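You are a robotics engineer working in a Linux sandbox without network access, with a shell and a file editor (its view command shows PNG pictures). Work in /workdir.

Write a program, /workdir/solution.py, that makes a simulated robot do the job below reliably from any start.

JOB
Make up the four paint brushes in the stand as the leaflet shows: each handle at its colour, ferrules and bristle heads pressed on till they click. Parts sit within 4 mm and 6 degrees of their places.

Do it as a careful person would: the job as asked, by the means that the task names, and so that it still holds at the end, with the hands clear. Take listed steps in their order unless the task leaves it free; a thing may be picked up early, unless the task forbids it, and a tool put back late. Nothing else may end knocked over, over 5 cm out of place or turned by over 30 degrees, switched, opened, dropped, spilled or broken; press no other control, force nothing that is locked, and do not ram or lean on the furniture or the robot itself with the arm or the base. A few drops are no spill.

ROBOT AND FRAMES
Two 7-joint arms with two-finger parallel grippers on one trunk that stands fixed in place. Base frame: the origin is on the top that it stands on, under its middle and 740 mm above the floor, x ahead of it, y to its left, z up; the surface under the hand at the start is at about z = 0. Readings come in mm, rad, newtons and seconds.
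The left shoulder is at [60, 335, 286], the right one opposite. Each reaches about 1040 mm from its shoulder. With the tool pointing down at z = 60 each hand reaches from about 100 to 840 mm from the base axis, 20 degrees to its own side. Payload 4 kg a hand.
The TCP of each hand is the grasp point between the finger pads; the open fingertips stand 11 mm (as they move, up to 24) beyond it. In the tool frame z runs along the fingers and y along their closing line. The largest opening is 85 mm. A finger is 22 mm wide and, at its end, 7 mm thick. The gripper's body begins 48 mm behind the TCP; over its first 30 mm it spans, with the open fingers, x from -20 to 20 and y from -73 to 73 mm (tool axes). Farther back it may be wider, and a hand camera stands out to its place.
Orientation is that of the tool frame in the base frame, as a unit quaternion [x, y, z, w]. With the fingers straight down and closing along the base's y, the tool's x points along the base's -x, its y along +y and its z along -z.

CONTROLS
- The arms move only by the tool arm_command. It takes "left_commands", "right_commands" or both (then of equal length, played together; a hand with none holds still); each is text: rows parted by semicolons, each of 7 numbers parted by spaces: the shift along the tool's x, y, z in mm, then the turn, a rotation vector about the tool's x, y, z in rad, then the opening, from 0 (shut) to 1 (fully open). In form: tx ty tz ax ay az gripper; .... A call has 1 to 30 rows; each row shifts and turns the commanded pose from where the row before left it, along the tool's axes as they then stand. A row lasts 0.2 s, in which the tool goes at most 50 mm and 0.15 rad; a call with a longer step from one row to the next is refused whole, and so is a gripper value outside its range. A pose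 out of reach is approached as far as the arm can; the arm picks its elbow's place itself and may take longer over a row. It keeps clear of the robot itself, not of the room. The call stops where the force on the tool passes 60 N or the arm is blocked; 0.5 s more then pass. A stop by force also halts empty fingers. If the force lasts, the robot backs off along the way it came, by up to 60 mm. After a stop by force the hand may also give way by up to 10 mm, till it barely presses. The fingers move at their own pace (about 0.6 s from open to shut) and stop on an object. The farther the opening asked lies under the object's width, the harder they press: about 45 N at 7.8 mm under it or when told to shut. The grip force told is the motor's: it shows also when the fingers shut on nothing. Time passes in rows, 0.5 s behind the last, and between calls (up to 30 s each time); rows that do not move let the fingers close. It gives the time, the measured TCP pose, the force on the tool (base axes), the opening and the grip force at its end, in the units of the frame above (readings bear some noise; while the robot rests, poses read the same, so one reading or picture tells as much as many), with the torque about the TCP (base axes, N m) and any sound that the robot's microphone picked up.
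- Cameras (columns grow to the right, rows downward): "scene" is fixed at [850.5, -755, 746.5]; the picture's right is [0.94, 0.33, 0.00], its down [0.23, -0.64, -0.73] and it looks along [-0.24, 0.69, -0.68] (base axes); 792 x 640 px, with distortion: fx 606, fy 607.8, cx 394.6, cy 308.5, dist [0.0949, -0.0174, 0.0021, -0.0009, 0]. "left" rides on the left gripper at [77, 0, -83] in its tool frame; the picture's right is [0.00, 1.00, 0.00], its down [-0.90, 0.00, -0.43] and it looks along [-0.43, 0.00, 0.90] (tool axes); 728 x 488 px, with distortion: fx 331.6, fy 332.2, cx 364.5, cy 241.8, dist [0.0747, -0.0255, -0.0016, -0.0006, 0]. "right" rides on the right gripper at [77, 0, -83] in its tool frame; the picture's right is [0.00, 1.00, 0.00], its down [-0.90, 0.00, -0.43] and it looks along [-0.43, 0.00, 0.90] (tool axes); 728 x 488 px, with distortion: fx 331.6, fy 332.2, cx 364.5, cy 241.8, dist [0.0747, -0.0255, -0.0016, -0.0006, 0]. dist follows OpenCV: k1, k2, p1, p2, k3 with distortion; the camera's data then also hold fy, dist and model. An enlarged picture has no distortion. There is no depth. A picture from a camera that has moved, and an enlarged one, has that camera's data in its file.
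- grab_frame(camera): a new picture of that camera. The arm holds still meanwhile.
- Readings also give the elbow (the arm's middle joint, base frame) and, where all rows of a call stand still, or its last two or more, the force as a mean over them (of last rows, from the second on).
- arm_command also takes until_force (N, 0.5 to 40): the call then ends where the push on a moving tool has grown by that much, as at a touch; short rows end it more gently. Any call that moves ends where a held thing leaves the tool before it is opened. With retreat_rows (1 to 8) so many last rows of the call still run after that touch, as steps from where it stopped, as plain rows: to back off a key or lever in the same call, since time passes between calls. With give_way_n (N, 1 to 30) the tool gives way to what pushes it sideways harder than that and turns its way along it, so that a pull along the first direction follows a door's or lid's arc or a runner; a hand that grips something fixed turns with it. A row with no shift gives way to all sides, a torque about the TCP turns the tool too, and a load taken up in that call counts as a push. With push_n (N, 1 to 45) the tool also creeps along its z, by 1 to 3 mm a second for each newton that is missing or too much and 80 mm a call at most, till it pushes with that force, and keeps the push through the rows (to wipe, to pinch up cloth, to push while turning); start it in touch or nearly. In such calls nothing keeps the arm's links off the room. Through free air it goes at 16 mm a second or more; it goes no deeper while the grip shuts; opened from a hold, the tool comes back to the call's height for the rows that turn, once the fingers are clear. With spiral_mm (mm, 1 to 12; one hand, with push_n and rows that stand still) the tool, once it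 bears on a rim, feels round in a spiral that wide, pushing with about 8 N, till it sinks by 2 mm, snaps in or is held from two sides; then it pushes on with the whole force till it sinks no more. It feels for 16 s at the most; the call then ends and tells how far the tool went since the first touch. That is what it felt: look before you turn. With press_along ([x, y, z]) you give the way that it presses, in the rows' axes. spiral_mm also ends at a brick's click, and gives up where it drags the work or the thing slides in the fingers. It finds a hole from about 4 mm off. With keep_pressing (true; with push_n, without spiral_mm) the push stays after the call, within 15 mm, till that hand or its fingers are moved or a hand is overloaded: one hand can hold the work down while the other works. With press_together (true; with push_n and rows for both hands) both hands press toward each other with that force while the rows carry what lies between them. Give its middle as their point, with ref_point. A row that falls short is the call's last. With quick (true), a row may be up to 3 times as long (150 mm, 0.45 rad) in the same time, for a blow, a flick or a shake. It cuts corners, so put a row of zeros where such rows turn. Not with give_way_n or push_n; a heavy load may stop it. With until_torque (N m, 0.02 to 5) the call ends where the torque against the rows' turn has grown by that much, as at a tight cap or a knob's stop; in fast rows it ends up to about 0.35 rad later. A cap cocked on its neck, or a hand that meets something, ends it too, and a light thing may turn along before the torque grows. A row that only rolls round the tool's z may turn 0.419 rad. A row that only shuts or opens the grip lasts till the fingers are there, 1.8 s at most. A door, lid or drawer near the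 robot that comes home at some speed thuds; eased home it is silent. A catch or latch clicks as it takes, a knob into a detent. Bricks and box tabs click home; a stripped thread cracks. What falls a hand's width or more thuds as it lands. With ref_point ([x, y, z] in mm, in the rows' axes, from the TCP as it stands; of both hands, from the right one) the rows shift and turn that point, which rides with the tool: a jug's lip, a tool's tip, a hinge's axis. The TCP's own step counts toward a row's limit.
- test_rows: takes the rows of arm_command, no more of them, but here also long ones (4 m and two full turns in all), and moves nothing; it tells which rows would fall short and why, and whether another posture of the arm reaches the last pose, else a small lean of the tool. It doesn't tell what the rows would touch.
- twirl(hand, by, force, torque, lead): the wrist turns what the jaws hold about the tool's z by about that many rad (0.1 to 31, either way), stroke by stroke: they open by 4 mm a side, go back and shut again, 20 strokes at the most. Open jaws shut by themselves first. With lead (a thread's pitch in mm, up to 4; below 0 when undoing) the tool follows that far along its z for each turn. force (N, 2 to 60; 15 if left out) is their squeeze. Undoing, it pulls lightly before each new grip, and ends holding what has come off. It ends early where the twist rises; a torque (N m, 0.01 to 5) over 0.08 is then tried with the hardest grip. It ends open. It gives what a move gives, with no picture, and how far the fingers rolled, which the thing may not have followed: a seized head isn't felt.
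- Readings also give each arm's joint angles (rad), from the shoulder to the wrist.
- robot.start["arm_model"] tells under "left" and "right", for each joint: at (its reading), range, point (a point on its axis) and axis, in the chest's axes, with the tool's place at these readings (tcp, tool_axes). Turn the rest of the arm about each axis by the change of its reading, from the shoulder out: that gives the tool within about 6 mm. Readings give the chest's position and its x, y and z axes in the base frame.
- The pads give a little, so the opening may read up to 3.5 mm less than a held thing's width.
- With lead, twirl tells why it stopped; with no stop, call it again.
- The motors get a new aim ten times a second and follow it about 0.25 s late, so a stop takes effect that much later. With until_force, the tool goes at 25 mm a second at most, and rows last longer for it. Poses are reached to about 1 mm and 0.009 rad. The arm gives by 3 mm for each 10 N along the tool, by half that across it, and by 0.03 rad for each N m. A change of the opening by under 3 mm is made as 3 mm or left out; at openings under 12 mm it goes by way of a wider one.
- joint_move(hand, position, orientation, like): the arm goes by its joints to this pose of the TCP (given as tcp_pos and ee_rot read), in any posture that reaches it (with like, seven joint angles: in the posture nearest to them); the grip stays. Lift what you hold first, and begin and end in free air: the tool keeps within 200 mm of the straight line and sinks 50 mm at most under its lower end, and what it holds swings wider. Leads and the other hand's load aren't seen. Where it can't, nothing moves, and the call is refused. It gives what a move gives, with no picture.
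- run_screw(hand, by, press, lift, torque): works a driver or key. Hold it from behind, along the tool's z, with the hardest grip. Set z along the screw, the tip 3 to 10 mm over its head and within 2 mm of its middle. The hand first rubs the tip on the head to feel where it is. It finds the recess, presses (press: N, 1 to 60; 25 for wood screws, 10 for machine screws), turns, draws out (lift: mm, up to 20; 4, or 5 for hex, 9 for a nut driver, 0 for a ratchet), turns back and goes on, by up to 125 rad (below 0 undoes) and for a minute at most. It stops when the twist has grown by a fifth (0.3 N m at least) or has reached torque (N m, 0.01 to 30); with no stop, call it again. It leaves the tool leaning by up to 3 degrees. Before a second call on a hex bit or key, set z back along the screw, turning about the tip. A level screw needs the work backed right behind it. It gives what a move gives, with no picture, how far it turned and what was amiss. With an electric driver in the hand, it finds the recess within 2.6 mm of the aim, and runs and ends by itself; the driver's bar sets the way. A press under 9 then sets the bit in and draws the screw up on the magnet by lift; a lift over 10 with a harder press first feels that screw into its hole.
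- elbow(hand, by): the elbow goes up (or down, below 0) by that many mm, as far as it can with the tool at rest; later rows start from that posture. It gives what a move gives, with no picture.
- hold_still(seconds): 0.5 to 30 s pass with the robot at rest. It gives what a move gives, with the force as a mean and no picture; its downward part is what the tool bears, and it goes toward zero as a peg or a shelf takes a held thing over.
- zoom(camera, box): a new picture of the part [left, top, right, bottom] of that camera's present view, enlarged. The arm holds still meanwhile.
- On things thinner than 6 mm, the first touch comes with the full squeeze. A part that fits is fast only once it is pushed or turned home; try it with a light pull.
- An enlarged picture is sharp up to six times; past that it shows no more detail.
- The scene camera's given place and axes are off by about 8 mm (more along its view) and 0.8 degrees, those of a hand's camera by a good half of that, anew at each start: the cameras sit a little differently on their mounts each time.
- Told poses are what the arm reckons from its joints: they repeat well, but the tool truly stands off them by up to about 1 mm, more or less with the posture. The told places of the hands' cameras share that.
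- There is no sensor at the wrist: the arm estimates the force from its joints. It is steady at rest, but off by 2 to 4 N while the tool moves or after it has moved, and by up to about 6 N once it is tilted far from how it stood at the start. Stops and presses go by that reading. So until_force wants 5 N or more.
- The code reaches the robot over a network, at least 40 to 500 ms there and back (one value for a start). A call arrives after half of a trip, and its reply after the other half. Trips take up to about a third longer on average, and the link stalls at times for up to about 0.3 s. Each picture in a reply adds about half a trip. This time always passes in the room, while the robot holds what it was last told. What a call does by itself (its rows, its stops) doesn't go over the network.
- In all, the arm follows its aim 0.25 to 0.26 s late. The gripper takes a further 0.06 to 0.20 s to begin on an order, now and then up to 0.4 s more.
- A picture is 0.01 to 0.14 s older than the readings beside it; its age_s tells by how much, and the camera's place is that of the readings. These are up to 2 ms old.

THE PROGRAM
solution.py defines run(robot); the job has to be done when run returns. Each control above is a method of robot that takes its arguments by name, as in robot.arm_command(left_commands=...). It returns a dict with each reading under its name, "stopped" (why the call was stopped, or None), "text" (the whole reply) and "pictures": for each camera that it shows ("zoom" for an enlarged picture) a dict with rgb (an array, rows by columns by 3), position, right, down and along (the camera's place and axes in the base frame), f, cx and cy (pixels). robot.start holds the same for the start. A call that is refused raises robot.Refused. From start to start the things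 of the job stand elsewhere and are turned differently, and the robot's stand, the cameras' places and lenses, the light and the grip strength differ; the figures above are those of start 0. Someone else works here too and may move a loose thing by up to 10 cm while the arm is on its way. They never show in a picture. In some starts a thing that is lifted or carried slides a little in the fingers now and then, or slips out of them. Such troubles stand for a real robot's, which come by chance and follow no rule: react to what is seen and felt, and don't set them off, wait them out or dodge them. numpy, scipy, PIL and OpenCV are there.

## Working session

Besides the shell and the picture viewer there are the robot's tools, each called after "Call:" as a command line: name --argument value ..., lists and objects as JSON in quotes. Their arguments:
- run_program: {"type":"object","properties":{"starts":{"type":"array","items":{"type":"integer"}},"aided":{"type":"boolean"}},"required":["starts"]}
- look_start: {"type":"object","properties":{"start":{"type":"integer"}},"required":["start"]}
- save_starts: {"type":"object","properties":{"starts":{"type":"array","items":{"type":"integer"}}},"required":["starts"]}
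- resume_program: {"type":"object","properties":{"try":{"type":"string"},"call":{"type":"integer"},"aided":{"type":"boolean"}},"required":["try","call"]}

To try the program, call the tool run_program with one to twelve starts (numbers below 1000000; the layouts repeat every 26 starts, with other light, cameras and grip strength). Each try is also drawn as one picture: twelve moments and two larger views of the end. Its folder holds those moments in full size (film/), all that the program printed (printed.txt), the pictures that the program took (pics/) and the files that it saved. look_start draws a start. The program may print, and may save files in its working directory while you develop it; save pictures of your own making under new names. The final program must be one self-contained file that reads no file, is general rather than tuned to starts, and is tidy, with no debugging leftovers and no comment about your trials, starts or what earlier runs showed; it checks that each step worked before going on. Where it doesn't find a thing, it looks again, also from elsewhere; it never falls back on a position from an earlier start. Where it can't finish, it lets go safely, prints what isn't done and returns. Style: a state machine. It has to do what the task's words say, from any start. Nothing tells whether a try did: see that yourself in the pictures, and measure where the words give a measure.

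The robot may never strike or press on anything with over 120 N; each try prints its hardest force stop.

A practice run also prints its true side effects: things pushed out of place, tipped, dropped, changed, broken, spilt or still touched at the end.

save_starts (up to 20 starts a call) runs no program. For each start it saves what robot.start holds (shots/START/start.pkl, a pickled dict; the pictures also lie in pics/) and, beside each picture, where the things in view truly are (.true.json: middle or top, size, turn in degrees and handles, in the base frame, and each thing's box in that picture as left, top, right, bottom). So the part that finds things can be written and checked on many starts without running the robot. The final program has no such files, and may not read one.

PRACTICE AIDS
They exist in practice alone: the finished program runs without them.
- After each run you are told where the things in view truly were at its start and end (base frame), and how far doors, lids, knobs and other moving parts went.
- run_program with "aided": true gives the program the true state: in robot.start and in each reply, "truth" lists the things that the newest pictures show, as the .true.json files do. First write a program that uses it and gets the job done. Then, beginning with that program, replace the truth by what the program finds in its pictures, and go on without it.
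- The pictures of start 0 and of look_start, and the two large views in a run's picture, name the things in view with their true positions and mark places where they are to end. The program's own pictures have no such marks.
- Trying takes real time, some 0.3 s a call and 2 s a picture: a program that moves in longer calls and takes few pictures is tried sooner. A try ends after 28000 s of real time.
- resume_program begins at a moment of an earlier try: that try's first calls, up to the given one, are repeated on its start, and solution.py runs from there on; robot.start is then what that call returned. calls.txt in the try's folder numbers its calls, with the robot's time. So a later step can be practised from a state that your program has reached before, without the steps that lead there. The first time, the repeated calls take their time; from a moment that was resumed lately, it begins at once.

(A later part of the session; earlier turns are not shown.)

```bash
cd /workdir && cat src/d_arm.py src/e_bench.py
```

```text
# ---------------------------------------------------------------- the arms

class Trouble(Exception):
    """A step did not work; the state machine makes things safe and tries again."""


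class NoWay(Trouble):
    """An arm cannot get to a pose; it has not moved."""


class Bump(Trouble):
    """An arm was stopped where the way should have been free."""


class Chain:
    """The kinematics of one arm."""

    SWIVELS = np.radians(np.arange(-50, 51, 10))

    def __init__(self, model, chest):
        self.points, self.axes = [], []
        undo = chest
        for point, axis, angle in zip(model["point"], model["axis"], model["at"]):
            axis = unit(np.array(axis))
            self.points.append(moved(undo, point))
            self.axes.append(undo[:3, :3] @ axis)
            undo = undo @ self.about(np.array(point), axis, -angle)
        self.zero = undo @ pose(np.array(model["tool_axes"]).T, model["tcp"])
        self.signs = np.sign([axis[1] + axis[2] for axis in self.axes])
        self.limits = np.array(model["range"])
        self.shoulder = np.r_[self.points[0][:2], self.points[1][2]]
        self.upper, self.fore, self.hand = np.diff([self.points[k][2] for k in (1, 3, 5)] + [self.zero[2, 3]])

    @staticmethod
    def about(point, axis, angle):
        spin = rotation(axis * angle)
        return pose(spin, point - spin @ point)

    def forward(self, joints):
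        """The tool's pose and the elbow's place."""
        total = np.eye(4)
        for k in range(7):
            if k == 3:
                elbow = moved(total, self.points[3])
            total = total @ self.about(self.points[k], self.axes[k], joints[k])
        return total @ self.zero, elbow

    def links(self, tool, elbow):
        """Boxes round the upper arm and the forearm."""
        wrist = moved(tool, -self.hand * Z)
        boxes = Boxes.of()
        for a, b in ((self.shoulder + 0.3 * (elbow - self.shoulder), elbow), (elbow, wrist)):
            boxes += Boxes.of((-46, 46, -46, 46, -40, norm(b - a) + 40)).at(frame(b - a, cross(b - a, Z + 0.01), a))
        return boxes

    def posture(self, tool):
        """(cost, joints) of the easiest elbow-up posture that gives this pose, or None."""
        to_wrist = moved(tool, -self.hand * Z) - self.shoulder
        cosine = (to_wrist @ to_wrist - self.upper ** 2 - self.fore ** 2) / (2 * self.upper * self.fore)
        if not np.cos(self.limits[3, 1] - 0.06) < cosine < np.cos(0.3):
            return None
        bend, line = np.arccos(cosine), unit(to_wrist)
        up = unit(Z - line * line[2])
        out = np.outer(np.cos(self.SWIVELS), up) + np.outer(np.sin(self.SWIVELS), cross(line, up))
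        raised = np.arctan2(self.fore * np.sin(bend), self.upper + self.fore * cosine)
        z, y = line * np.cos(raised) + out * np.sin(raised), cross(out, line)
        upper = np.stack([cross(y, z), y, z], axis=2)
        wrist = (upper @ rotation(bend * Y)).transpose(0, 2, 1) @ tool[:3, :3] @ self.zero[:3, :3].T
        ahead, back = self.euler(upper, 1), self.euler(upper, -1)
        shoulder = np.where(np.abs(ahead[:, 2:]) < np.pi / 2, ahead, back)
        joints = np.column_stack([shoulder, np.full(len(out), bend), self.euler(wrist, 1)]) * self.signs
        room = np.delete(np.minimum(joints - self.limits[:, 0], self.limits[:, 1] - joints), 3, axis=1).min(1)
        cost = (np.abs(self.SWIVELS) + 3 * np.maximum(0, 0.4 - room) + 3 * np.maximum(0, 0.5 - joints[:, 5])
                + 3 * max(0, 0.6 - bend, bend - 2.3) + np.maximum(0, np.abs(joints[:, 4]) - 1.5)
                + 0.1 * np.abs(joints[:, 6]))
        cost[(room < 0.08) | (joints[:, 5] < 0.2) | (np.abs(joints[:, 4]) > 2.3)] = np.inf
        best = cost.argmin()
        return (cost[best], joints[best]) if np.isfinite(cost[best]) else None

    @staticmethod
    def unflipped(joints):
        """The same posture, with the shoulder's angles on their usual side."""
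        if abs(joints[2]) < np.pi / 2:
            return joints
        return joints * (1, -1, 1, 1, 1, 1, 1) - np.pi * np.sign(joints) * (1, 0, 1, 0, 0, 0, 0)

    @staticmethod
    def euler(turns, branch):
        """Angles about z, y and z again."""
        return np.column_stack([np.arctan2(branch * turns[:, 1, 2], branch * turns[:, 0, 2]),
                                branch * np.arccos(np.clip(turns[:, 2, 2], -1, 1)),
                                np.arctan2(branch * turns[:, 2, 1], -branch * turns[:, 2, 0])])


FULL_OPENING = 85.0


def tip_reach(opening):
    """How far the fingertips stand beyond the TCP."""
    return np.sqrt(57.5 ** 2 - (opening / 2 - 5.5) ** 2) - 33


@lru_cache(maxsize=None)
def finger_boxes(opening):
    tip, pad = tip_reach(opening), opening / 2
    pieces = ((11, 7, 38, 0), (9, 13, 40, 6), (15, 31, 64, 36))
    return Boxes.of(*[(-half, half, side * pad, side * (pad + thick), tip - rear, tip - front)
                      for side in (-1, 1) for half, thick, rear, front in pieces])


HAND_BODY = Boxes.of((-20, 20, -73, 73, -92, -44), (-38, 38, -42, 42, -140, -72), (-43, 43, -43, 43, -350, -140),
                     (-58, -35, -17, 17, -130, -78), (66, 104, -14, 14, -120, -74), (35, 76, -46, 46, -168, -118))


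def hand_boxes(opening):
    return finger_boxes(round(opening)) + HAND_BODY


def squared(shape, grip):
    """A part's pose in the tool frame once the pads have centred it and turned it square to them."""
    middle = moved(grip, shape.height / 2 * Z)
    closing = max((*grip[:3, :3].T, *-grip[:3, :3].T), key=lambda axis: axis[1])
    return shift(*middle * (1, 0, 1)) @ turn_onto(closing, Y) @ shift(*-middle) @ grip


class Arm:
    """One arm with its gripper: its readings and its plain moves.

    grip is the load's pose in the tool frame; way_out leads back to free air from a tight spot.
    """

    def __init__(self, robot, name):
        start = robot.start
        self.robot, self.name = robot, name
        self.side = 1 if name == "left" else -1
        self.chain = Chain(start["arm_model"][name], pose(np.array(start["chest axes"]).T, start["chest position"]))
        self.load = self.grip = self.way_out = None
        self.parked = self.clicked = False
        self.read(start)
        self.asked = FULL_OPENING
        self.camera = Camera(robot, name, self)

    def read(self, reply):
        """Take over the readings of a reply; the load rides along."""
        get = lambda key: reply[f"{self.name}_{key}"]
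        self.tool = pose(Rotation.from_quat(get("ee_rot")).as_matrix(), get("tcp_pos"))
        self.joints, self.elbow = np.array(get("joint angles")), np.array(get("elbow"))
        self.force, self.opening = np.array(get("contact_force")), get("width")
        self.clicked |= any(sound in reply["text"].partition("heard:")[2] for sound in ("snap", "click"))
        if self.load:
            self.load.pose = self.tool @ self.grip
        dev_reply(self, reply)  #DEV
        return reply

    def boxes(self):
        return hand_boxes(self.opening).at(self.tool) + self.chain.links(self.tool, self.elbow)

    def loaded_hand(self):
        """The hand and what it holds, in the tool frame."""
        return hand_boxes(self.opening) + (self.load.shape.body.at(self.grip) if self.load else Boxes.of())

    def own_blockers(self):
        """The pieces of the hand that its own camera has in front of it."""
        return (finger_boxes(int(self.opening + 1.5)) + Boxes.of((-20, 20, -73, 73, -92, -44))).at(self.tool)

    def send(self, steps, **options):
        """Play rows, in as many calls as they need; returns the last reply."""
        for first in range(0, len(steps), 30):
            rows = (" ".join(f"{value:.5f}" for value in (*step, self.asked / FULL_OPENING))
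                    for step in steps[first:first + 30])
            reply = self.read(self.robot.arm_command(**{f"{self.name}_commands": ";".join(rows)}, **options))
            if reply["stopped"]:
                break
        if self.load and "left the tool" in str(reply["stopped"]):
            self.read(self.robot.hold_still(seconds=1))
        if self.load and self.opening < 4:
            raise Trouble(f"the {self.load.name} slipped out of the {self.name} hand")
        return reply

    def steps_along(self, poses, pace):
        """Rows from the present pose through the given ones, easing in and out."""
        poses = [self.tool, *poses]
        legs = [to_step(inv(a) @ b) for a, b in zip(poses, poses[1:])]
        marks = np.cumsum([0] + [max(norm(leg[:3]) / pace, norm(leg[3:]) / 0.14, 1e-6) for leg in legs])
        count = int(np.ceil(marks[-1] + 1.2)) if marks[-1] > 0.2 else 1
        speeds = np.ones(count)
        speeds[0], speeds[-1] = 0.5, 0.3
        places = np.interp(np.cumsum(speeds) / speeds.sum() * marks[-1], marks, np.arange(len(poses)))
        legs_at = np.minimum(places.astype(int), len(legs) - 1)
        way = [self.tool] + [poses[k] @ from_step(legs[k] * (place - k)) for k, place in zip(legs_at, places)]
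        return [to_step(inv(a) @ b) for a, b in zip(way, way[1:])]

    def move(self, *poses, pace=45.0):
        """Go through free air by way of these poses."""
        reply = self.send(self.steps_along(poses, pace) + [np.zeros(6)])
        if reply["stopped"]:
            raise Bump(f"the {self.name} arm was stopped: {reply['stopped']}")

    def raise_elbow(self):
        """The elbow sinks aside as the wrist turns; bring it back up to where the plans have it."""
        posture = self.chain.posture(self.tool)
        sunk = self.chain.forward(posture[1])[1][2] - self.elbow[2] if posture else 0
        if sunk > 12:
            before = self.tool, self.elbow  #DEV
            self.read(self.robot.elbow(hand=self.name, by=float(sunk)))
            dev_log("   elbow", sunk, self.elbow - before[1], distance(before[0], self.tool))  #DEV

    def settle(self, goal, tolerance=0.8):
        """Go to a nearby pose and trim what is left over."""
        for _ in range(3):
            left = to_step(inv(self.tool) @ goal)
            if norm(left[:3]) < tolerance and norm(left[3:]) < tolerance / 80:
                return
            self.move(goal, pace=25.0)
        if norm(self.tool[:3, 3] - goal[:3, 3]) > 3:
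            raise Trouble(f"the {self.name} hand did not get to its place")

    def feel(self, goal, force, pace=5.0):
        """Go straight toward a pose until something is touched; returns the distance left."""
        self.send(self.steps_along([goal], pace), until_force=force)
        return norm(goal[:3, 3] - self.tool[:3, 3])

    @property
    def down(self):
        return -self.tool[2, :3]

    def push(self, force, step=np.zeros(6), **options):
        self.send([step / 3] * 3 + [np.zeros(6)] * 4, push_n=force, press_along=self.down.tolist(), **options)

    def press_home(self):
        """Press down by stages until it clicks, and ease off again; the arm bends aside, which is made up for."""
        start, down, trim, bend = self.tool, self.down, np.zeros(6), np.zeros(6)
        for force in (16, 26, 36, 45, 45):
            if not self.clicked:
                self.push(force, -bend * force - trim)
                trim, off = -bend * force, to_step(inv(start) @ self.tool)
                off[:3] -= down * (off[:3] @ down)
                bend = (off - trim) / force
                dev_log("press", force, self.force, self.clicked, (self.tool - start)[:3, 3], np.degrees(off[3:]))  #DEV
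        for _ in range(6):
            if not self.clicked and 30 < self.force[2] < 52:
                self.move(shift(z=-2) @ self.tool)
                dev_log("harder", self.force, self.clicked)  #DEV
        if self.force[2] > 10:
            self.push(6, -trim)
            dev_log("eased", self.force, (self.tool - start)[:3, 3])  #DEV

    def set_jaws(self, opening):
        opening = float(np.clip(opening, 0, FULL_OPENING))
        if opening != self.asked or abs(opening - self.opening) > 3:
            self.asked = opening
            self.send([np.zeros(6)])

    def take(self, part, width):
        self.set_jaws(0)
        if not -4 < self.opening - width < 2.5:
            raise Trouble(f"the {self.name} hand shut to {self.opening:.0f} mm on the {part.name}, not {width:.0f}")
        self.load, self.grip = part, squared(part.shape, inv(self.tool) @ part.pose)

    def carrying(self, place):
        """The tool's pose that puts the load at this one."""
        return place @ inv(self.grip)

    def back_out(self):
        goal, self.way_out = self.way_out, None
        if goal is not None:
            self.move(goal, pace=20.0)

    def release(self, opening):
        self.load = None
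        self.set_jaws(opening)

    def take_posture(self, goal, joints):
        """Go to a pose in the given posture, if the arm finds a way of its own."""
        try:
            self.read(self.robot.joint_move(hand=self.name, position=goal[:3, 3].tolist(), like=joints.tolist(),
                                            orientation=Rotation.from_matrix(goal[:3, :3]).as_quat().tolist()))
        except self.robot.Refused:
            return False
        return True



# ---------------------------------------------------------------- what is known of the bench

HALF_ROLL = turn(Z, 180)


class Bench:
    """The arms, the cameras and where everything was last seen.

    leaflet is the room to leave for the leaflet, in the board's frame: wherever it may be, until it is located.
    """

    def __init__(self, robot):
        self.arms = [Arm(robot, "left"), Arm(robot, "right")]
        self.scene = Camera(robot, "scene")
        self.cameras = [arm.camera for arm in self.arms] + [self.scene]
        self.parts = make_parts()
        self.board = self.stand = None
        self.leaflet = LEAFLET_ZONE
        self.calibrated = False

    def other(self, arm):
        return self.arms[arm is self.arms[0]]

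    def loose_parts(self):
        return [part for part in self.parts if not part.seated and all(arm.load is not part for arm in self.arms)]

    def due_parts(self):
        """The parts that the leaflet's present step still needs."""
        wanted = [part for part in self.parts if not part.seated and not part.skipped]
        return [part for part in wanted if part.kind is wanted[0].kind]

    def place_of(self, part):
        """Where the part belongs when its brush stands straight."""
        return self.stand @ shift(0, SOCKETS[part.colour] + part.offset, part.level) @ turn(Z, 90)

    def seat_of(self, part):
        """Where the part sits home as its carrier now stands."""
        return part.carrier.pose @ shift(part.offset, 0, part.kind.seat) if part.carrier else self.place_of(part)

    def seat_gap(self, part):
        return (inv(self.seat_of(part)) @ part.pose)[2, 3]

    def supports(self):
        return (TABLE + BOARD + RACK).at(self.board) + STAND.body.at(self.stand)

    def fixtures(self):
        """What the arms' links must clear; until the stand is found, that is anything low."""
        if self.board is None:
            return MAST + Boxes.of((120, 1100, -900, 900, 0, 280))
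        return MAST + (self.leaflet + WALLS).at(self.board) + self.supports()

    def part_boxes(self, *but):
        return Boxes.union(part.boxes() for part in self.parts if part.pose is not None and part not in but)

    def obstacles(self, *but):
        """What a hand must clear, the other arm and the given parts aside."""
        return self.fixtures() + ARM_FEET + self.part_boxes(*but)

    def ground(self, points):
        boxes = self.supports()
        local = np.einsum("pbi,bij->pbj", points[:, None] - boxes.middles, boxes.axes)
        over = (np.abs(local[..., :2]) < boxes.halves[:, :2]).all(2)
        return (over * (points[:, 2:] - local[..., 2] + boxes.halves[:, 2])).max(1)

    def on_table(self, points):
        front, along, _ = moved(inv(self.board), points).T
        return (front > -190) & (front < 270) & (np.abs(along) < 600)

    def patch(self, front, along, half_depth, half_length):
        """A flat region of the board."""
        slab = Boxes.of((-half_depth, half_depth, -half_length, half_length, BOARD_TOP, 30))
        return slab.at(self.board @ shift(front, along))

    def joint_region(self, part):
        """The region round a held part's lower end and what it goes onto."""
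        if part.carrier:
            return Boxes.of((-part.carrier.shape.width / 2, part.carrier.shape.width / 2, -9, 9, -25, 20)).at(
                self.place_of(part) @ shift(-part.offset)).grown(10) + part.boxes().grown(10)
        return Boxes.of((-90, 90, -30, 30, 30, 50)).at(self.place_of(part)) + part.boxes().grown(8)

    def look(self, camera, region=None, doubt=0.01, bare=False):
        """One camera's view of a region, given as boxes; if bare, only the arms count as in the way."""
        blockers = Boxes.union(arm.own_blockers() if arm is camera.arm else arm.boxes() for arm in self.arms)
        if self.calibrated and not bare:
            blockers += (RACK.grown(-0.7) + self.leaflet).at(self.board) + STAND.core.at(self.stand)
        return camera.look(blockers, region and region.corners(4), doubt)

    def hand_views(self, region, arm):
        """Views of a region from both hands; this arm's is trusted most."""
        views = [self.look(arm.camera, region, 0.2), self.look(self.other(arm).camera, region, 0.9)]
        return [view for view in views if view]

    def views(self, region, arm=None, count=2):
        """Views of a region: the working arm's, which is trusted most, and those of other cameras."""
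        views = []
        for camera in sorted(self.cameras, key=lambda camera: (camera.arm is not arm, camera.arm is not None)):
            if len(views) < count and (view := self.look(camera, region, 0.2 if arm and camera.arm is arm else 0.9)):
                views.append(view)
        return views

    def balance(self, camera, view):
        """Learn from a new view how the board looks to its camera, and take that cast out of the view."""
        spots = moved(self.board, list(itertools.product((-75, 65, 90), range(-200, 201, 20), [BOARD_TOP])))
        spots, old_tint = spots[view.shows(spots)], camera.tint
        if len(spots):
            camera.board_colours.extend(view.sample(view.project(spots)[0], 2) + old_tint)
            view.colours += np.float32(old_tint - camera.tint)

    def sighting(self, camera, margin):
        """(camera, view, fit) of the stand, sought within a margin round its known place; or None."""
        view = self.look(camera, STAND.body.at(self.stand).grown(margin), bare=True)
        if view and not self.calibrated:
            self.balance(camera, view)
        found = view and sight_stand(view)
        return found and (camera, view, found)

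    def calibrate_hands(self, sightings):
        self.stand, errors = solve_mounts(sightings, levelled(sightings[0][2].pose))
        self.board = self.stand
        for camera, error in errors.items():
            camera.error = camera.error @ error

    def calibrate_scene(self):
        """Make the scene camera see the stand where the hands' cameras do: roughly, then by the whole board."""
        def correct(camera, view, found):
            camera.error = camera.error @ inv(view.pose) @ self.stand @ inv(found.pose) @ view.pose

        if not (sighting := self.sighting(self.scene, 80)):
            raise Trouble("the stand does not show from the scene camera")
        correct(*sighting)
        regions = STAND.body.at(self.stand).grown(25), self.patch(65, 230, 200, 230), self.patch(65, -230, 200, 230)
        views = [view for region in regions if (view := self.look(self.scene, region, bare=True))]
        for view in views:
            self.balance(self.scene, view)
        found = fit(STAND, self.stand, views, spread(12, 1), 8, STAND_TOP)
        dev_fit("scene", None, found, views)  #DEV
        if found.outline < 0.55:
            raise Trouble("the scene camera does not see the stand where the hands' cameras do")
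        correct(self.scene, views[0], found)
        self.calibrated = True

    def locate_leaflet(self):
        view = self.look(self.scene, LEAFLET_ZONE.at(self.board).grown(40), bare=True)
        if found := view and sight_leaflet(view, self.board):
            self.leaflet = found.boxes().at(inv(self.board))
            dev_fit("leaflet", None, found, [view])  #DEV

    def forget(self, part):
        part.pose, part.seated, part.home = None, False, False

    def past_others(self, views, *parts):
        """The views with all parts but these counted as in the way."""
        return [view.behind(self.part_boxes(*parts).grown(-0.8)) for view in views]

    def note_grooves(self, part, views):
        """Turn a ferrule's pose over if its grooves show at the other end."""
        if part.kind is FERRULE:
            part.grooves += groove_sign(part.shape, part.pose, views)
            if part.grooves < 0:
                part.pose, part.grooves = part.pose @ shift(z=part.shape.height) @ turn(Y, 180), -part.grooves

    def track(self, part, views, reach=7):
        """Renew a loose part's pose, or forget it if the part is no longer there."""
        views = self.past_others(views, part)
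        found = fit_resting(part.shape, part.pose, views, self.ground, reach)
        dev_fit("track", part, found, views)  #DEV
        there = (found.merit > FAIR_MERIT or found.outline > 0.52) and found.boxes().gap(self.part_boxes(part)) > -6
        part.pose = found.pose if there else None
        if there:
            self.note_grooves(part, views)
        return there

    def refresh(self, views):
        """Check the loose parts that the views show well, and search for those that are missing."""
        for part in self.loose_parts():
            if part.pose is not None:
                clear = [view for view in self.past_others(views, part)
                         if view.shows(part.boxes().grown(-2).corners(3)).mean() > 0.7]
                if clear and fit(part.shape, part.pose, clear, spread(0.7, 1), 3).merit < FAIR_MERIT + 0.05:
                    self.track(part, views)
        missing = [part for part in self.loose_parts() if part.pose is None]
        for found in search([part.shape for part in missing], views, self.ground, self.on_table, self.part_boxes()):
            part = next(part for part in missing if part.shape is found.shape and part.pose is None)
            part.pose, part.grooves = found.pose, 0.1
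            dev_fit("found", part, found, views)  #DEV
            self.note_grooves(part, self.past_others(views, part))

    def look_round(self, arm):
        """See what lies on the board round a hand, without moving."""
        front, along, _ = moved(inv(self.board), arm.tool[:3, 3])
        views = self.look(arm.camera, doubt=0.5), self.look(self.scene, self.patch(front, along, 170, 170), 0.9)
        self.refresh([view for view in views if view])

    def look_in_place(self, part):
        """See whether a lost part has dropped into its own place."""
        guess = self.place_of(part) @ shift(z=part.kind.entered / 2)
        views = self.past_others(self.views(part.shape.body.at(guess).grown(14), count=3), part)
        found = fit(part.shape, guess, views, spread((1, 1, 4), 2.5), 8, pivot_z=45 - part.level)
        dev_fit("inplace", part, found, views)  #DEV
        if found.merit > FAIR_MERIT:
            part.pose, part.seated = found.pose, True

    def measure_grip(self, arm, views):
        """Renew where the load sits in the fingers, where it may have slid or swung; returns whether it showed well."""
        part = arm.load
        views, grip = self.past_others(views, part), squared(part.shape, arm.grip)
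        pads = shift(z=tip_reach(arm.opening) - 7)
        closing = np.abs(grip[1, :3]) > 0.7
        slack = spread(np.where(closing, 0.4, 3.0), np.where(closing, 4.0, 0.6))
        pivot_z = (inv(grip) @ pads)[2, 3]
        changes = [(abs(angle), pads @ turn(Y, angle) @ inv(pads))
                   for angle in (0, -7, 7, -15, 15, -25, 25, -37, 37, -50, 50)]
        changes += [(15, shift(x, 0, z)) for x, z in ((9, 0), (-9, 0), (0, 9), (0, -9))]
        fits = []
        for size in sorted({size for size, _ in changes}):
            fits += [fit(part.shape, arm.tool @ change @ grip, views, slack, 8, pivot_z)
                     for its_size, change in changes if its_size == size]
            best = max(fits, key=lambda found: found.share)
            if best.share > 0.6 - size / 200:
                break
        dev_fit("grip", part, best, views)  #DEV
        if best.share < 0.3:
            raise Trouble(f"the {part.name} does not show in the {arm.name} hand")
        part.pose = best.pose
        self.note_grooves(part, views)
        arm.grip = inv(arm.tool) @ part.pose
        return best.merit > POOR_MERIT

    def measure_seated(self, part, views):
        """Renew the poses of a brush's parts from this one; the brush can lean in its socket."""
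        found = fit(part.shape, self.place_of(part), self.past_others(views, part), spread(0.7, (1.5, 1.5, 2.5)), 8,
                    pivot_z=45 - part.level)
        dev_fit("seated", part, found, self.past_others(views, part))  #DEV
        if found.merit < POOR_MERIT:
            return False
        lean = found.pose @ inv(self.place_of(part))
        for mate in self.parts:
            if mate.seated and mate.colour == part.colour:
                mate.pose = lean @ self.place_of(mate)
        return True

    def measure_carrier(self, part, views):
        """Renew the pose of what a part goes onto; if it is not there, look for the stand again."""
        if part.carrier and self.measure_seated(part.carrier, views):
            return
        if not part.carrier:
            found = fit(STAND, self.stand, self.past_others(views), spread(0.7, 0.1), 2.5, STAND_TOP)
            dev_fit("stand", None, found, self.past_others(views))  #DEV
            if found.firmness > 0.5:
                return
        sighting = self.sighting(self.scene, 100)
        if not sighting or (distance(sighting[2].pose, self.stand) < (3, 1)).all():
            return
        change = levelled(sighting[2].pose) @ inv(self.stand)
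        self.stand = change @ self.stand
        for mate in self.parts:
            if mate.seated:
                mate.pose = change @ mate.pose
```

```bash
cd /workdir && cat dev/hooks.py; cat build.py; cat lg.sh
```

```text
# ---- development hooks
import time, pickle, builtins, os, resource
cv2.setNumThreads(1)
np.set_printoptions(precision=1, suppress=True, linewidth=200)
class DEV: log=None; truth={}; n=0; t0=time.time(); clock=0; job=None; calls=0; pics=0
def dev_log(*a):
    if DEV.log is None: DEV.log=open('log.txt','w')
    builtins.print(*[('%.2f'%x if isinstance(x,float) else x) for x in a], file=DEV.log, flush=True)
def print(*a):
    dev_log('!!!', *a); builtins.print(*a)
def dev_state(job, state):
    DEV.job=job
    dev_log('==', state.name, job.part and job.part.name, job.arm and job.arm.name, 'real %d cpu %d clock %d call %d rss %d'%(time.time()-DEV.t0, time.process_time(), DEV.clock, DEV.calls, resource.getrusage(0).ru_maxrss/1024))
def dev_reply(arm, r):
    DEV.clock=r.get('clock',0); DEV.calls+=r is not arm.robot.start
    extra=[l[:170] for l in r['text'].split('\n') if l and not l.startswith(('left_','right_','chest','clock')) and 'joints allow' not in l and 'as much as was asked' not in l and not l.startswith('stops so far')]
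    with open('trace.txt','a') as f: builtins.print(DEV.calls,arm.name[0],arm.tool[:3,3],'z',np.round(arm.tool[:3,2],2).tolist(),'F',arm.force,'w',arm.opening,'q',np.round(arm.joints,2).tolist(),file=f)
    if extra and r is not arm.robot.start: dev_log('   >', arm.name[0], *extra)
def dev_picture(camera, r):
    DEV.calls+=1; DEV.pics+=1
    th=r.get('truth') or []
    for t in th: DEV.truth[t['name']]=[u for u in th if u['name']==t['name']]
def dev_draw(view,shape,T,crop=300):
    im=view.rgb[...,::-1].copy()
    e=visible_edges(shape,T,view)[0]
    a=view.project(moved(T,e['middle']-e['half']*.5))[0];b=view.project(moved(T,e['middle']+e['half']*.5))[0]
    for p,q in zip(a,b): cv2.line(im,tuple((p*16).round().astype(int)),tuple((q*16).round().astype(int)),(0,255,0),1,cv2.LINE_AA,4)
    return cv2.resize(im,(im.shape[1]*480//im.shape[0],480),interpolation=cv2.INTER_AREA)
def dev_fit(tag, part, f, views):
    DEV.n+=1; err=''
    name=part.name if part else 'brush stand'
    c=moved(f.pose,Z*(f.shape.height/2 if part else 40))
    ts=[t for k,v in DEV.truth.items() for t in v if all(w in k for w in name.split()[-2:])]
    B=DEV.job.bench.board
    if ts:
        t=min(ts,key=lambda t:norm(c-t['centre']));err='err %s tilt %.1f/%s'%((c-t['centre'])@B[:3,:3],np.degrees(np.arccos(np.clip(f.pose[2,2],-1,1))),t.get('tilt'))
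    dev_log('   fit %d'%DEV.n, tag, name, 'merit %.2f share %.2f firm %.2f col %.2f seen %d'%(f.merit,f.share,f.firmness,f.colour,f.seen), 'at',moved(inv(B),c), err, 'g%.1f'%part.grooves if part and part.kind is FERRULE else '')
    os.makedirs('fits',exist_ok=True)
    if tag!='found' and views:
        cv2.imwrite('fits/%03d_%s.jpg'%(DEV.n,tag),np.hstack([dev_draw(v,f.shape,f.pose) for v in views[:3]]))
    pickle.dump(dict(tag=tag,name=name,pose=f.pose,guess=part and part.pose,B=B,stand=DEV.job.bench.stand,truth=ts,
        arms={a.name:(a.tool,a.joints,a.opening,a.grip,a.load and a.load.name) for a in DEV.job.bench.arms},
        parts=[(p.name,p.pose,p.seated) for p in DEV.job.bench.parts],
        views=[dict(n=v.serial,f=v.f,c=v.centre,pose=v.pose,bl=(v.blockers.middles,v.blockers.axes,v.blockers.halves),tint=v.tint,doubt=v.doubt) for v in views]),open('fits/%03d.pkl'%DEV.n,'wb'))
DROPS=0
if DROPS:
    _move=Arm.move;_rng=np.random.default_rng(int(time.time()*1e3)%100000+os.getpid());_dropped=set()
    def move(self,*poses,pace=45.0):
        if self.load and pace==32.0 and self.load.name not in _dropped and _rng.random()<DROPS:
            _dropped.add(self.load.name);steps=self.steps_along(poses,pace);k=_rng.integers(len(steps))
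            self.send(steps[:k+1]);dev_log('!!! test drop',self.load.name,moved(inv(DEV.job.bench.board),self.load.middle))
            load,self.load=self.load,None;self.set_jaws(self.opening+5);self.set_jaws(0);self.load=load
            return self.send([np.zeros(6)])
        return _move(self,*poses,pace=pace)
    Arm.move=move
FAULTS=0
if FAULTS:
    _insert=Job.insert;_seen={}
    def insert(self):
        k=_seen[self.part.name]=_seen.get(self.part.name,0)+1;n=list(_seen).index(self.part.name)
        if n==0 and k==1: dev_log('!!! test handback');self.misses=6;return State.CARRY
        if n==3: dev_log('!!! test giveup');self.troubles=99;return State.CARRY
        return _insert(self)
    Job.insert=insert
FAULTS2=0
if FAULTS2:
    _insert=Job.insert;_press=Job.press;_seen={};_skipped=set();_r=np.random.default_rng(os.getpid())
    def insert(self):
        k=_seen[self.part.name]=_seen.get(self.part.name,0)+1;n=list(_seen).index(self.part.name)
        if n in (1,5,10) and k<=3:
            e=_r.choice((-1,1))*(7 if n==1 else 3.2);dev_log('!!! test offset',e);b=self.bench;n0=[0]
            def seat_of(p): n0[0]+=1;return Bench.seat_of(b,p)@shift(0,e*(n0[0]==1),0)
            b.seat_of=seat_of
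        return _insert(self)
    def press(self):
        n=list(_seen).index(self.part.name)
        if n in (6,9,12) and n not in _skipped: _skipped.add(n);dev_log('!!! test nopress',self.arm.clicked);return State.LET_GO
        return _press(self)
    Job.insert=insert;Job.press=press
NEAR=0
if NEAR:
    _carry=Job.carry;_tried=set();_q=np.random.default_rng(os.getpid())
    def carry(self):
        p,a,b=self.part,self.arm,self.bench
        if p.name not in _tried and not _tried.add(p.name) and _q.random()<NEAR*(1.6 if p.kind is HANDLE else 1):
            for _ in range(60):
                R=inv(b.board)@p.pose;R[:3,3]=0;ax=R[:3,2] if abs(R[2,2])<.7 else R[:3,0]
                T=b.board@shift(_q.choice((-1,1,1))*_q.uniform(38,62),_q.uniform(-130,130),_q.uniform(60,110))@turn(Z,_q.choice((-90,90))+_q.normal()*8-np.degrees(np.arctan2(ax[1],ax[0])))@R@shift(z=-p.shape.height/2)
                if self.planner.effort(a,a.carrying(T))<2 and a.loaded_hand().at(a.carrying(T)).gap(b.obstacles(p))>8:
                    try: self.reach(a,a.carrying(T))
                    except NoWay: continue
                    dev_log('!!! test drop',p.name,moved(inv(b.board),p.middle))
                    a.load=None;a.set_jaws(a.opening+6);a.set_jaws(a.opening+1);a.move(shift(z=40)@a.tool);a.set_jaws(0);a.load=p;a.send([np.zeros(6)])
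        return _carry(self)
    Job.carry=carry
import sys,glob,re
parts=[open(f).read().strip('\n') for f in sorted(glob.glob('/workdir/src/*.py'))]
s='\n\n\n'.join(parts)+'\n'
if 'final' in sys.argv: s=''.join(l for l in s.splitlines(True) if not l.rstrip().endswith('#DEV'))
else: s+=open('/workdir/dev/hooks.py').read()
open('/workdir/solution.py','w').write(s);compile(s,'solution.py','exec');print(len(s.splitlines()),'lines')
#!/bin/bash
# lg.sh run pattern before after
sed 's/merit/m/;s/share/s/;s/firm/f/;s/ col/ c/;s/real [0-9]* cpu [0-9]* //;s/ rss.*//' runs/$1/log.txt | grep -v -E "^(ease|== (CARRY|PRESS|LET_GO|CHOOSE))" | grep -E -B${3:-6} -A${4:-8} -m${5:-3} "$2" | cut -c1-190
```

```bash
cd /workdir && python build.py && cp -r src src_v29 && cat src/b_shapes.py | sed -n 1,275p
```

```text
2436 lines

# ---------------------------------------------------------------- the things

EDGE = np.dtype([("middle", float, 3), ("half", float, 3), ("faces", float, (2, 3)),
                 ("crease", float), ("weight", float), ("gain", float, 3)])
PATCH = np.dtype([("place", float, 3), ("normal", float, 3), ("looks", int, 2)])

# Brightness, redness and yellowness against the board's: the usual values and their spreads.
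LOOKS = {
    "blue": ((-0.35, -0.48, -0.55), (0.6, 0.16, 0.18)),
    "orange": ((-0.15, 0.28, 0.16), (0.45, 0.07, 0.09)),
    "yellow": ((-0.2, 0.08, 0.66), (0.6, 0.08, 0.22)),
    "red": ((-0.65, 0.92, -0.1), (0.6, 0.25, 0.2)),
    "tin": ((0.1, -0.12, -0.27), (0.8, 0.06, 0.07)),
    "plug": ((-0.8, -0.07, -0.24), (0.45, 0.06, 0.07)),
    "plug side": ((-1.3, 0.05, 0.0), (0.35, 0.12, 0.2)),
    "bristle": ((0.0, 0.0, 0.03), (0.35, 0.05, 0.08)),
    "bristle side": ((-0.7, 0.11, 0.17), (0.28, 0.06, 0.08)),
    "wood": ((-0.5, 0.14, 0.0), (0.5, 0.07, 0.1)),
    "plate": ((-0.55, -0.17, -0.24), (0.5, 0.06, 0.07)),
    "hole": ((-1.7, 0.0, -0.1), (0.4, 0.3, 0.3)),
    "paper": ((0.27, -0.1, -0.23), (0.3, 0.05, 0.06)),
}
LOOK_NAMES = list(LOOKS)

BOARD_TOP, STAND_TOP = 9.0, 70.0
SOCKETS = {"blue": -125.0, "orange": -25.0, "yellow": 60.0, "red": 128.0}
NECK_HEIGHT, NECK_WIDTH = 102.0, 22.0
GROOVES = np.array([22.4, 27.4])


def edge(a, b, faces, crease=1.0, weight=1.0, piece=7.0, gain=(1, 1, 1)):
    """An edge between two faces, in short pieces; crease tells how well it shows inside the outline."""
    count = max(1, round(norm(b - a) / piece))
    half = (b - a) / count / 2
    return np.array([(a + (2 * k + 1) * half, half, faces, crease, weight, gain) for k in range(count)], EDGE)


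def loop(corners, face, **options):
    """The border of a figure on a face."""
    return np.concatenate([edge(a, b, (face, face), **options) for a, b in zip(corners, np.roll(corners, -1, 0))])


def section(z, width, thickness, radius=0.0):
    """The corners of a rectangle round the z axis, rounded if it has a radius."""
    corners = []
    for quarter, (x, y) in enumerate(((1, 1), (-1, 1), (-1, -1), (1, -1))):
        for angle in np.radians(90 * quarter + np.array((0, 30, 60, 90) if radius else (0,))):
            corners.append((x * (width / 2 - radius) + radius * np.cos(angle),
                            y * (thickness / 2 - radius) + radius * np.sin(angle), z))
    return np.array(corners)


def loft(*sections, marked=None, **options):
    """The edges of the body through these sections; its colour changes at the height `marked`."""
    rings = np.array([section(*numbers) for numbers in sections])
    onward = np.roll(rings, -1, 1)
    sides = unit(cross(onward[1:] - rings[:-1], rings[1:] - onward[:-1]))
    cap = np.broadcast_to(Z, sides[:1].shape)
    layers = np.concatenate([-cap, sides, cap])
    lines = [(rings[k, j], onward[k, j], layers[k:k + 2, j]) for k, j in np.ndindex(rings.shape[:2])]
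    lines += [(rings[k, j], rings[k + 1, j], sides[k, [j - 1, j]]) for k, j in np.ndindex(sides.shape[:2])]
    creases = [1.0 if a[2] == b[2] == marked else 0.8 * (faces[0] @ faces[1] < 0.6) for a, b, faces in lines]
    return np.concatenate([edge(*line, crease, **options) for line, crease in zip(lines, creases)])


def patches(places, normal, look, side_look=""):
    """Spots of a face, with their look where it faces up and where it stands; None is any look."""
    looks = [-1 if name is None else LOOK_NAMES.index(name or look) for name in (look, side_look)]
    return np.array([(place, normal, looks) for place in places], PATCH)


def on_faces(xs, y, zs, *looks):
    return np.concatenate([patches(itertools.product(xs, [side * y], zs), side * Y, *looks) for side in (-1, 1)])


@dataclass(eq=False)
class Rest:
    """A way in which a thing rests on the board, and a spot of a telling look that then shows."""
    pose: np.ndarray
    spot: tuple
    look: str
    yaws: np.ndarray


@dataclass(eq=False)
class Shape:
    """core hides the shape's own edges; body is what must not be run into."""
    edges: np.ndarray
    patches: np.ndarray
    core: Boxes
    body: Boxes
    rests: list
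    shiny: bool = False

    @cached_property
    def height(self):
        return self.body.corners()[:, 2].max()

    @cached_property
    def width(self):
        return 2 * self.body.halves[:, 0].max()


def lying(thickness):
    return shift(z=BOARD_TOP + thickness / 2) @ turn(X, 90)


def on_edge(width):
    return shift(z=BOARD_TOP + width / 2) @ turn(Y, -90)


STANDING = shift(z=BOARD_TOP)
FULL_TURN, HALF_TURN = np.arange(0, 360, 6), np.arange(0, 180, 6)


def stand_shape():
    """The stand on its board; x runs to the front, y from the blue socket to the red one."""
    edges = [loft((14.8, 47, 329), (STAND_TOP, 48, 329.5), piece=20, weight=0.5),
             loft((10, 100, 350), (14.5, 100, 350), piece=20, weight=0.5),
             loop(section(BOARD_TOP, 330, 860) + 50 * X, Z, piece=30, weight=0.3)]
    spots = [patches(itertools.product([-17], range(-150, 151, 60), [STAND_TOP]), Z, "wood"),
             patches(itertools.product([42], range(-150, 151, 60), [14.5]), Z, "plate")]
    for colour, y in SOCKETS.items():
        edges += [loop(section(STAND_TOP, 17, 28) + y * Y, Z), loop(section(70.8, 9.2, 28.2) + (16.5, y, 0), Z)]
        spots += [patches([(16.5, y + along, 70.8) for along in (-7, 0, 7)], Z, colour),
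                  patches([(0, y, STAND_TOP)], Z, "hole")]
    body = Boxes.of((-24, 24, -165, 165, 9, STAND_TOP), (-50, 50, -175, 175, 9, 14.5))
    rest = Rest(np.eye(4), (16.5, SOCKETS["yellow"], 70.8), "yellow", np.arange(0, 360, 1.5))
    return Shape(np.concatenate(edges), np.concatenate(spots), Boxes.of((-23, 23, -163, 163, 16, 68)), body, [rest])


def leaflet_shape():
    """The leaflet's sheet, which leans back from the origin at the middle of its lower edge."""
    lean = turn(Y, -30)
    corners = moved(lean, [(0, -210, 7), (0, 210, 7), (0, 210, 304), (0, -210, 304)])
    margins = moved(lean, list(itertools.product([0], (-202, 202), range(20, 295, 30))))
    rest = Rest(np.eye(4), moved(lean, 14 * Z), "paper", np.arange(-24, 25, 1.5))
    return Shape(loop(corners, lean[:3, 0], piece=20), patches(margins, lean[:3, 0], "paper"), Boxes.of(),
                 Boxes.of((-200, 10, -218, 218, 0, 312)).at(lean), [rest])


def handle_shape(colour, width):
    """In each part's frame x is its width, y its thickness, and z runs up from its lower end."""
    hue_gain = 0.4 / norm(LOOKS[colour][0][1:])
    grip = loft((0, 10, 7, 2.5), (3, 15.8, 10.5, 4), (10, 23.5, 14, 5), (22, 26.2, 15, 5.5), (50, 26.6, 15.5, 5.5),
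                (75, 22.3, 14.5, 5), (95, 19, 13.5, 5), (110, 18.7, 13.5, 5), (121, 22.5, 13.5, 5),
                (136, width - 1, 16.8, 5), (148, width, 16.8, 5), marked=148, piece=9, gain=(0.15, hue_gain, hue_gain))
    tenon = loft((148, width - 4.2, 12.6), (160, width - 4.2, 12.6), (163, width - 7.5, 9.3))
    spots = np.r_[on_faces([0], 7, range(28, 125, 16), colour),
                  on_faces(np.linspace(-0.4, 0.4, 5) * width, 8.4, [142], colour),
                  patches([(13, 0, z) for z in (25, 40, 55)], X, colour, None),
                  patches([(-13, 0, z) for z in (25, 40, 55)], -X, colour, None)]
    body = Boxes.of((-13.3, 13.3, -7.7, 7.7, 0, 125), (-width / 2, width / 2, -8.4, 8.4, 125, 163))
    core = Boxes.of((3 - width / 2, width / 2 - 3, -6.5, 6.5, 137, 147),
                    (4 - width / 2, width / 2 - 4, -5, 5, 147, 160))
    rests = [Rest(lying(17), (0, 7, 80), colour, FULL_TURN), Rest(on_edge(width), (13, 0, 45), colour, FULL_TURN)]
    return Shape(np.r_[grip, tenon[tenon["middle"][:, 2] > 148]], spots, core, body, rests)


def ferrule_shape(width):
    width -= 0.2
    edges = np.r_[loft((0, width, 16.9), (34, width, 16.9)),
                  loop(section(34, width - 3, 13.9), Z, weight=0.4), loop(section(0, width - 3, 13.9), -Z, weight=0.4)]
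    xs = np.linspace(-0.4, 0.4, 5) * width
    spots = np.r_[on_faces(xs, 8.45, (4, 17, 31), "tin", None),
                  patches(itertools.product(xs, (-7.7, 7.7), [34]), Z, "tin", None),
                  patches(itertools.product(xs, (-7.7, 7.7), [0]), -Z, "tin", None),
                  patches(itertools.product([width / 2], (-4, 4), (5, 17, 29)), X, "tin", None),
                  patches(itertools.product([-width / 2], (-4, 4), (5, 17, 29)), -X, "tin", None)]
    rests = [Rest(lying(17), (0, 8.45, 17), "tin", HALF_TURN), Rest(STANDING, (0, 7.7, 34), "tin", HALF_TURN),
             Rest(on_edge(width), (width / 2, 0, 17), "tin", HALF_TURN)]
    return Shape(edges, spots, Boxes.of(), Boxes.of((-width / 2, width / 2, -8.45, 8.45, 0, 34)), rests, shiny=True)


@lru_cache(maxsize=None)
def head_shape(width):
    edges = loft((0, width - 3.1, 8.2), (4.9, width, 12.5), (18, width, 12.5), (47, width, 12.4), (66, width, 6.9),
                 marked=18)
    xs = np.linspace(-0.38, 0.38, 4) * width
    spots = np.r_[on_faces(xs, 6.2, (11, 15), "plug", "plug side"),
                  on_faces(xs, 6.2, (24, 42), "bristle", "bristle side"),
                  patches([(x, 4.9, 56) for x in xs], Y + 0.3 * Z, "bristle", "bristle side"),
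                  patches([(x, -4.9, 56) for x in xs], 0.3 * Z - Y, "bristle", "bristle side"),
                  patches([(width / 2, 0, z) for z in (8, 14)], X, "plug", "plug side"),
                  patches([(width / 2, 0, z) for z in (26, 46)], X, "bristle", "bristle side")]
    rests = [Rest(lying(12.5), (0, 6.2, 11), "plug", FULL_TURN),
             Rest(STANDING, (0, 4.9, 56), "bristle side", FULL_TURN),
             Rest(on_edge(width), (width / 2, 0, 11), "plug", FULL_TURN)]
    body = Boxes.of((-width / 2, width / 2, -6.25, 6.25, 0, 50), (-width / 2, width / 2, -4.5, 4.5, 50, 68))
    return Shape(edges, spots, Boxes.of(), body, rests)


# The fixed things, in the board's frame, which is the stand's too; only the robot's pieces are in its own.
STAND, LEAFLET = stand_shape(), leaflet_shape()
BOARD = Boxes.of((-115, 215, -430, 430, -20, BOARD_TOP))
RACK = Boxes.of((134, 142.3, 12, 373, 0, 19), (157.7, 166, 12, 373, 0, 19),
                (134, 166, 12, 20, 0, 19), (134, 166, 365, 373, 0, 19))
TABLE = Boxes.of((-630, 255, -780, 780, -60, 0))
WALLS = Boxes.of((-800, -620, -900, 900, 0, 1200), (-800, 600, 745, 900, 0, 1200))
LEAFLET_ZONE = Boxes.of((-200, 0, -335, 365, 0, 305)).at(shift(x=-125) @ turn(Y, -24.5))
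MAST = Boxes.of((-80, 55, -55, 55, 0, 1200))
ARM_FEET = Boxes.of((5, 115, 280, 390, 0, 330), (5, 115, -390, -280, 0, 330))


@dataclass(frozen=True)
class Kind:
    """How a kind of part is held and seated; but for the thickness, all lengths run along its axis.

    seat: its lower end above its carrier's. depth: how far it overlaps its carrier.
    entered: the height over its seat below which it is past the rim.
    top_holds: the fingertips' heights for seating it. side_holds: where to take it by its sides.
    """
    thickness: float
    length: float
    seat: float
    depth: float
    entered: float
    top_holds: tuple
    side_holds: tuple


HANDLE = Kind(16.8, 163.0, 20.0, 50.0, 4.0, (135,), (46, 34, 22))
FERRULE = Kind(16.9, 34.0, 148.0, 15.0, 7.5, (13, 20), (15, 8, 23))
HEAD = Kind(12.5, 67.0, 15.0, 19.0, 16.0, (25, 31), (24, 11, 35, 46, 56))


@dataclass(eq=False)
class Part:
    """pose is None while the part is not found. grooves sums up the signs that it is the right way up.

    It is seated once it rests on its brush, and home once it has clicked or needs no click.
    failures are the grasps of it that came to nothing. It is skipped if it or its carrier cannot be had.
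    """
    name: str
    kind: Kind
    colour: str
    width: float
    shape: Shape
    carrier: "Part" = None
    offset: float = 0.0
    pose: np.ndarray = None
    grooves: float = 0.0
    seated: bool = False
    home: bool = False
    skipped: bool = False
    failures: tuple = ()
    regrips: int = 0

    @property
    def middle(self):
        return moved(self.pose, self.shape.height / 2 * Z)

    @property
    def level(self):
        """The height of its lower end in the finished brush."""
        return self.kind.seat + (self.carrier.level if self.carrier else 0)

    def boxes(self):
        return self.shape.body.at(self.pose)


def make_parts():
    """All parts, in the leaflet's order."""
    handles, ferrules, heads = [], [], []
    for colour, size, width in (("blue", "double", 80), ("orange", "wide", 66), ("yellow", "medium", 54),
                                ("red", "narrow", 29)):
        handles.append(Part(f"{colour} handle", HANDLE, colour, 26.6, handle_shape(colour, width)))
        ferrules.append(Part(f"{size} ferrule", FERRULE, colour, width, ferrule_shape(width), handles[-1]))
        slots = ((("first twin", 36.5, -19.6), ("second twin", 36.5, 19.6)) if size == "double"
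                 else ((size, width - 4.5, 0.0),))
        heads += [Part(f"{name} head", HEAD, colour, across, head_shape(across), ferrules[-1], offset)
                  for name, across, offset in slots]
    return handles + ferrules + heads
```

Call:
run_program --starts '[57]' --aided true

```text
start 57: the program ran to its end; ended at 1033 s after 592 calls; force stops 0; side effects: none; picture: runs/030_start57/film.png
truly, at the start (base frame, mm): blue brush handle middle [482.0, -375.0, 17.0], turned 90.0 degrees; orange brush handle middle [482.0, -270.0, 17.0], turned 90.0 degrees; yellow brush handle middle [482.0, 240.0, 17.0], turned 90.0 degrees; red brush handle middle [482.0, 330.0, 17.0], turned 90.0 degrees; double tin ferrule middle [640.0, -419.0, 18.0], turned 119.0 degrees; twin bristle head middle [689.0, 48.0, 15.0], turned 138.0 degrees; twin bristle head middle [584.0, 161.0, 15.0], turned -7.0 degrees; wide tin ferrule middle [639.0, -238.0, 18.0], turned 14.0 degrees; wide bristle head middle [633.0, 176.0, 44.0], turned 90.0 degrees; medium tin ferrule middle [694.0, -138.0, 18.0], turned 132.0 degrees; medium bristle head middle [633.0, 262.0, 44.0], turned 90.0 degrees; narrow tin ferrule middle [654.0, -44.0, 18.0], turned 107.0 degrees; narrow bristle head middle [633.0, 329.0, 44.0], turned 90.0 degrees; brush stand middle [483.0, -15.0, 40.0], turned 90.0 degrees; brush job board middle [533.0, -15.0, 9.0], turned 90.0 degrees; brush leaflet middle [218.0, 24.0, 133.0], turned 94.0 degrees
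truly, at the end (base frame, mm): blue brush handle middle [483.0, -140.0, 102.0], turned -90.0 degrees; orange brush handle middle [483.0, -40.0, 102.0], turned -90.0 degrees; yellow brush handle middle [483.0, 45.0, 102.0], turned -90.0 degrees; red brush handle middle [483.0, 113.0, 102.0], turned -90.0 degrees; double tin ferrule middle [483.0, -140.0, 185.0], turned 90.0 degrees; twin bristle head middle [483.0, -159.0, 218.0], turned 89.0 degrees; twin bristle head middle [483.0, -121.0, 218.0], turned 90.0 degrees; wide tin ferrule middle [483.0, -40.0, 185.0], turned 90.0 degrees; wide bristle head middle [483.0, -40.0, 218.0], turned 90.0 degrees; medium tin ferrule middle [483.0, 45.0, 185.0], turned 90.0 degrees; medium bristle head middle [483.0, 45.0, 218.0], turned 90.0 degrees; narrow tin ferrule middle [483.0, 113.0, 185.0], turned 90.0 degrees; narrow bristle head middle [483.0, 113.0, 218.0], turned -90.0 degrees; brush leaflet middle [218.0, 24.0, 133.0], turned 94.0 degrees
HAND_OVER: the orange handle slipped out of the right hand
All four brushes are made up.
```

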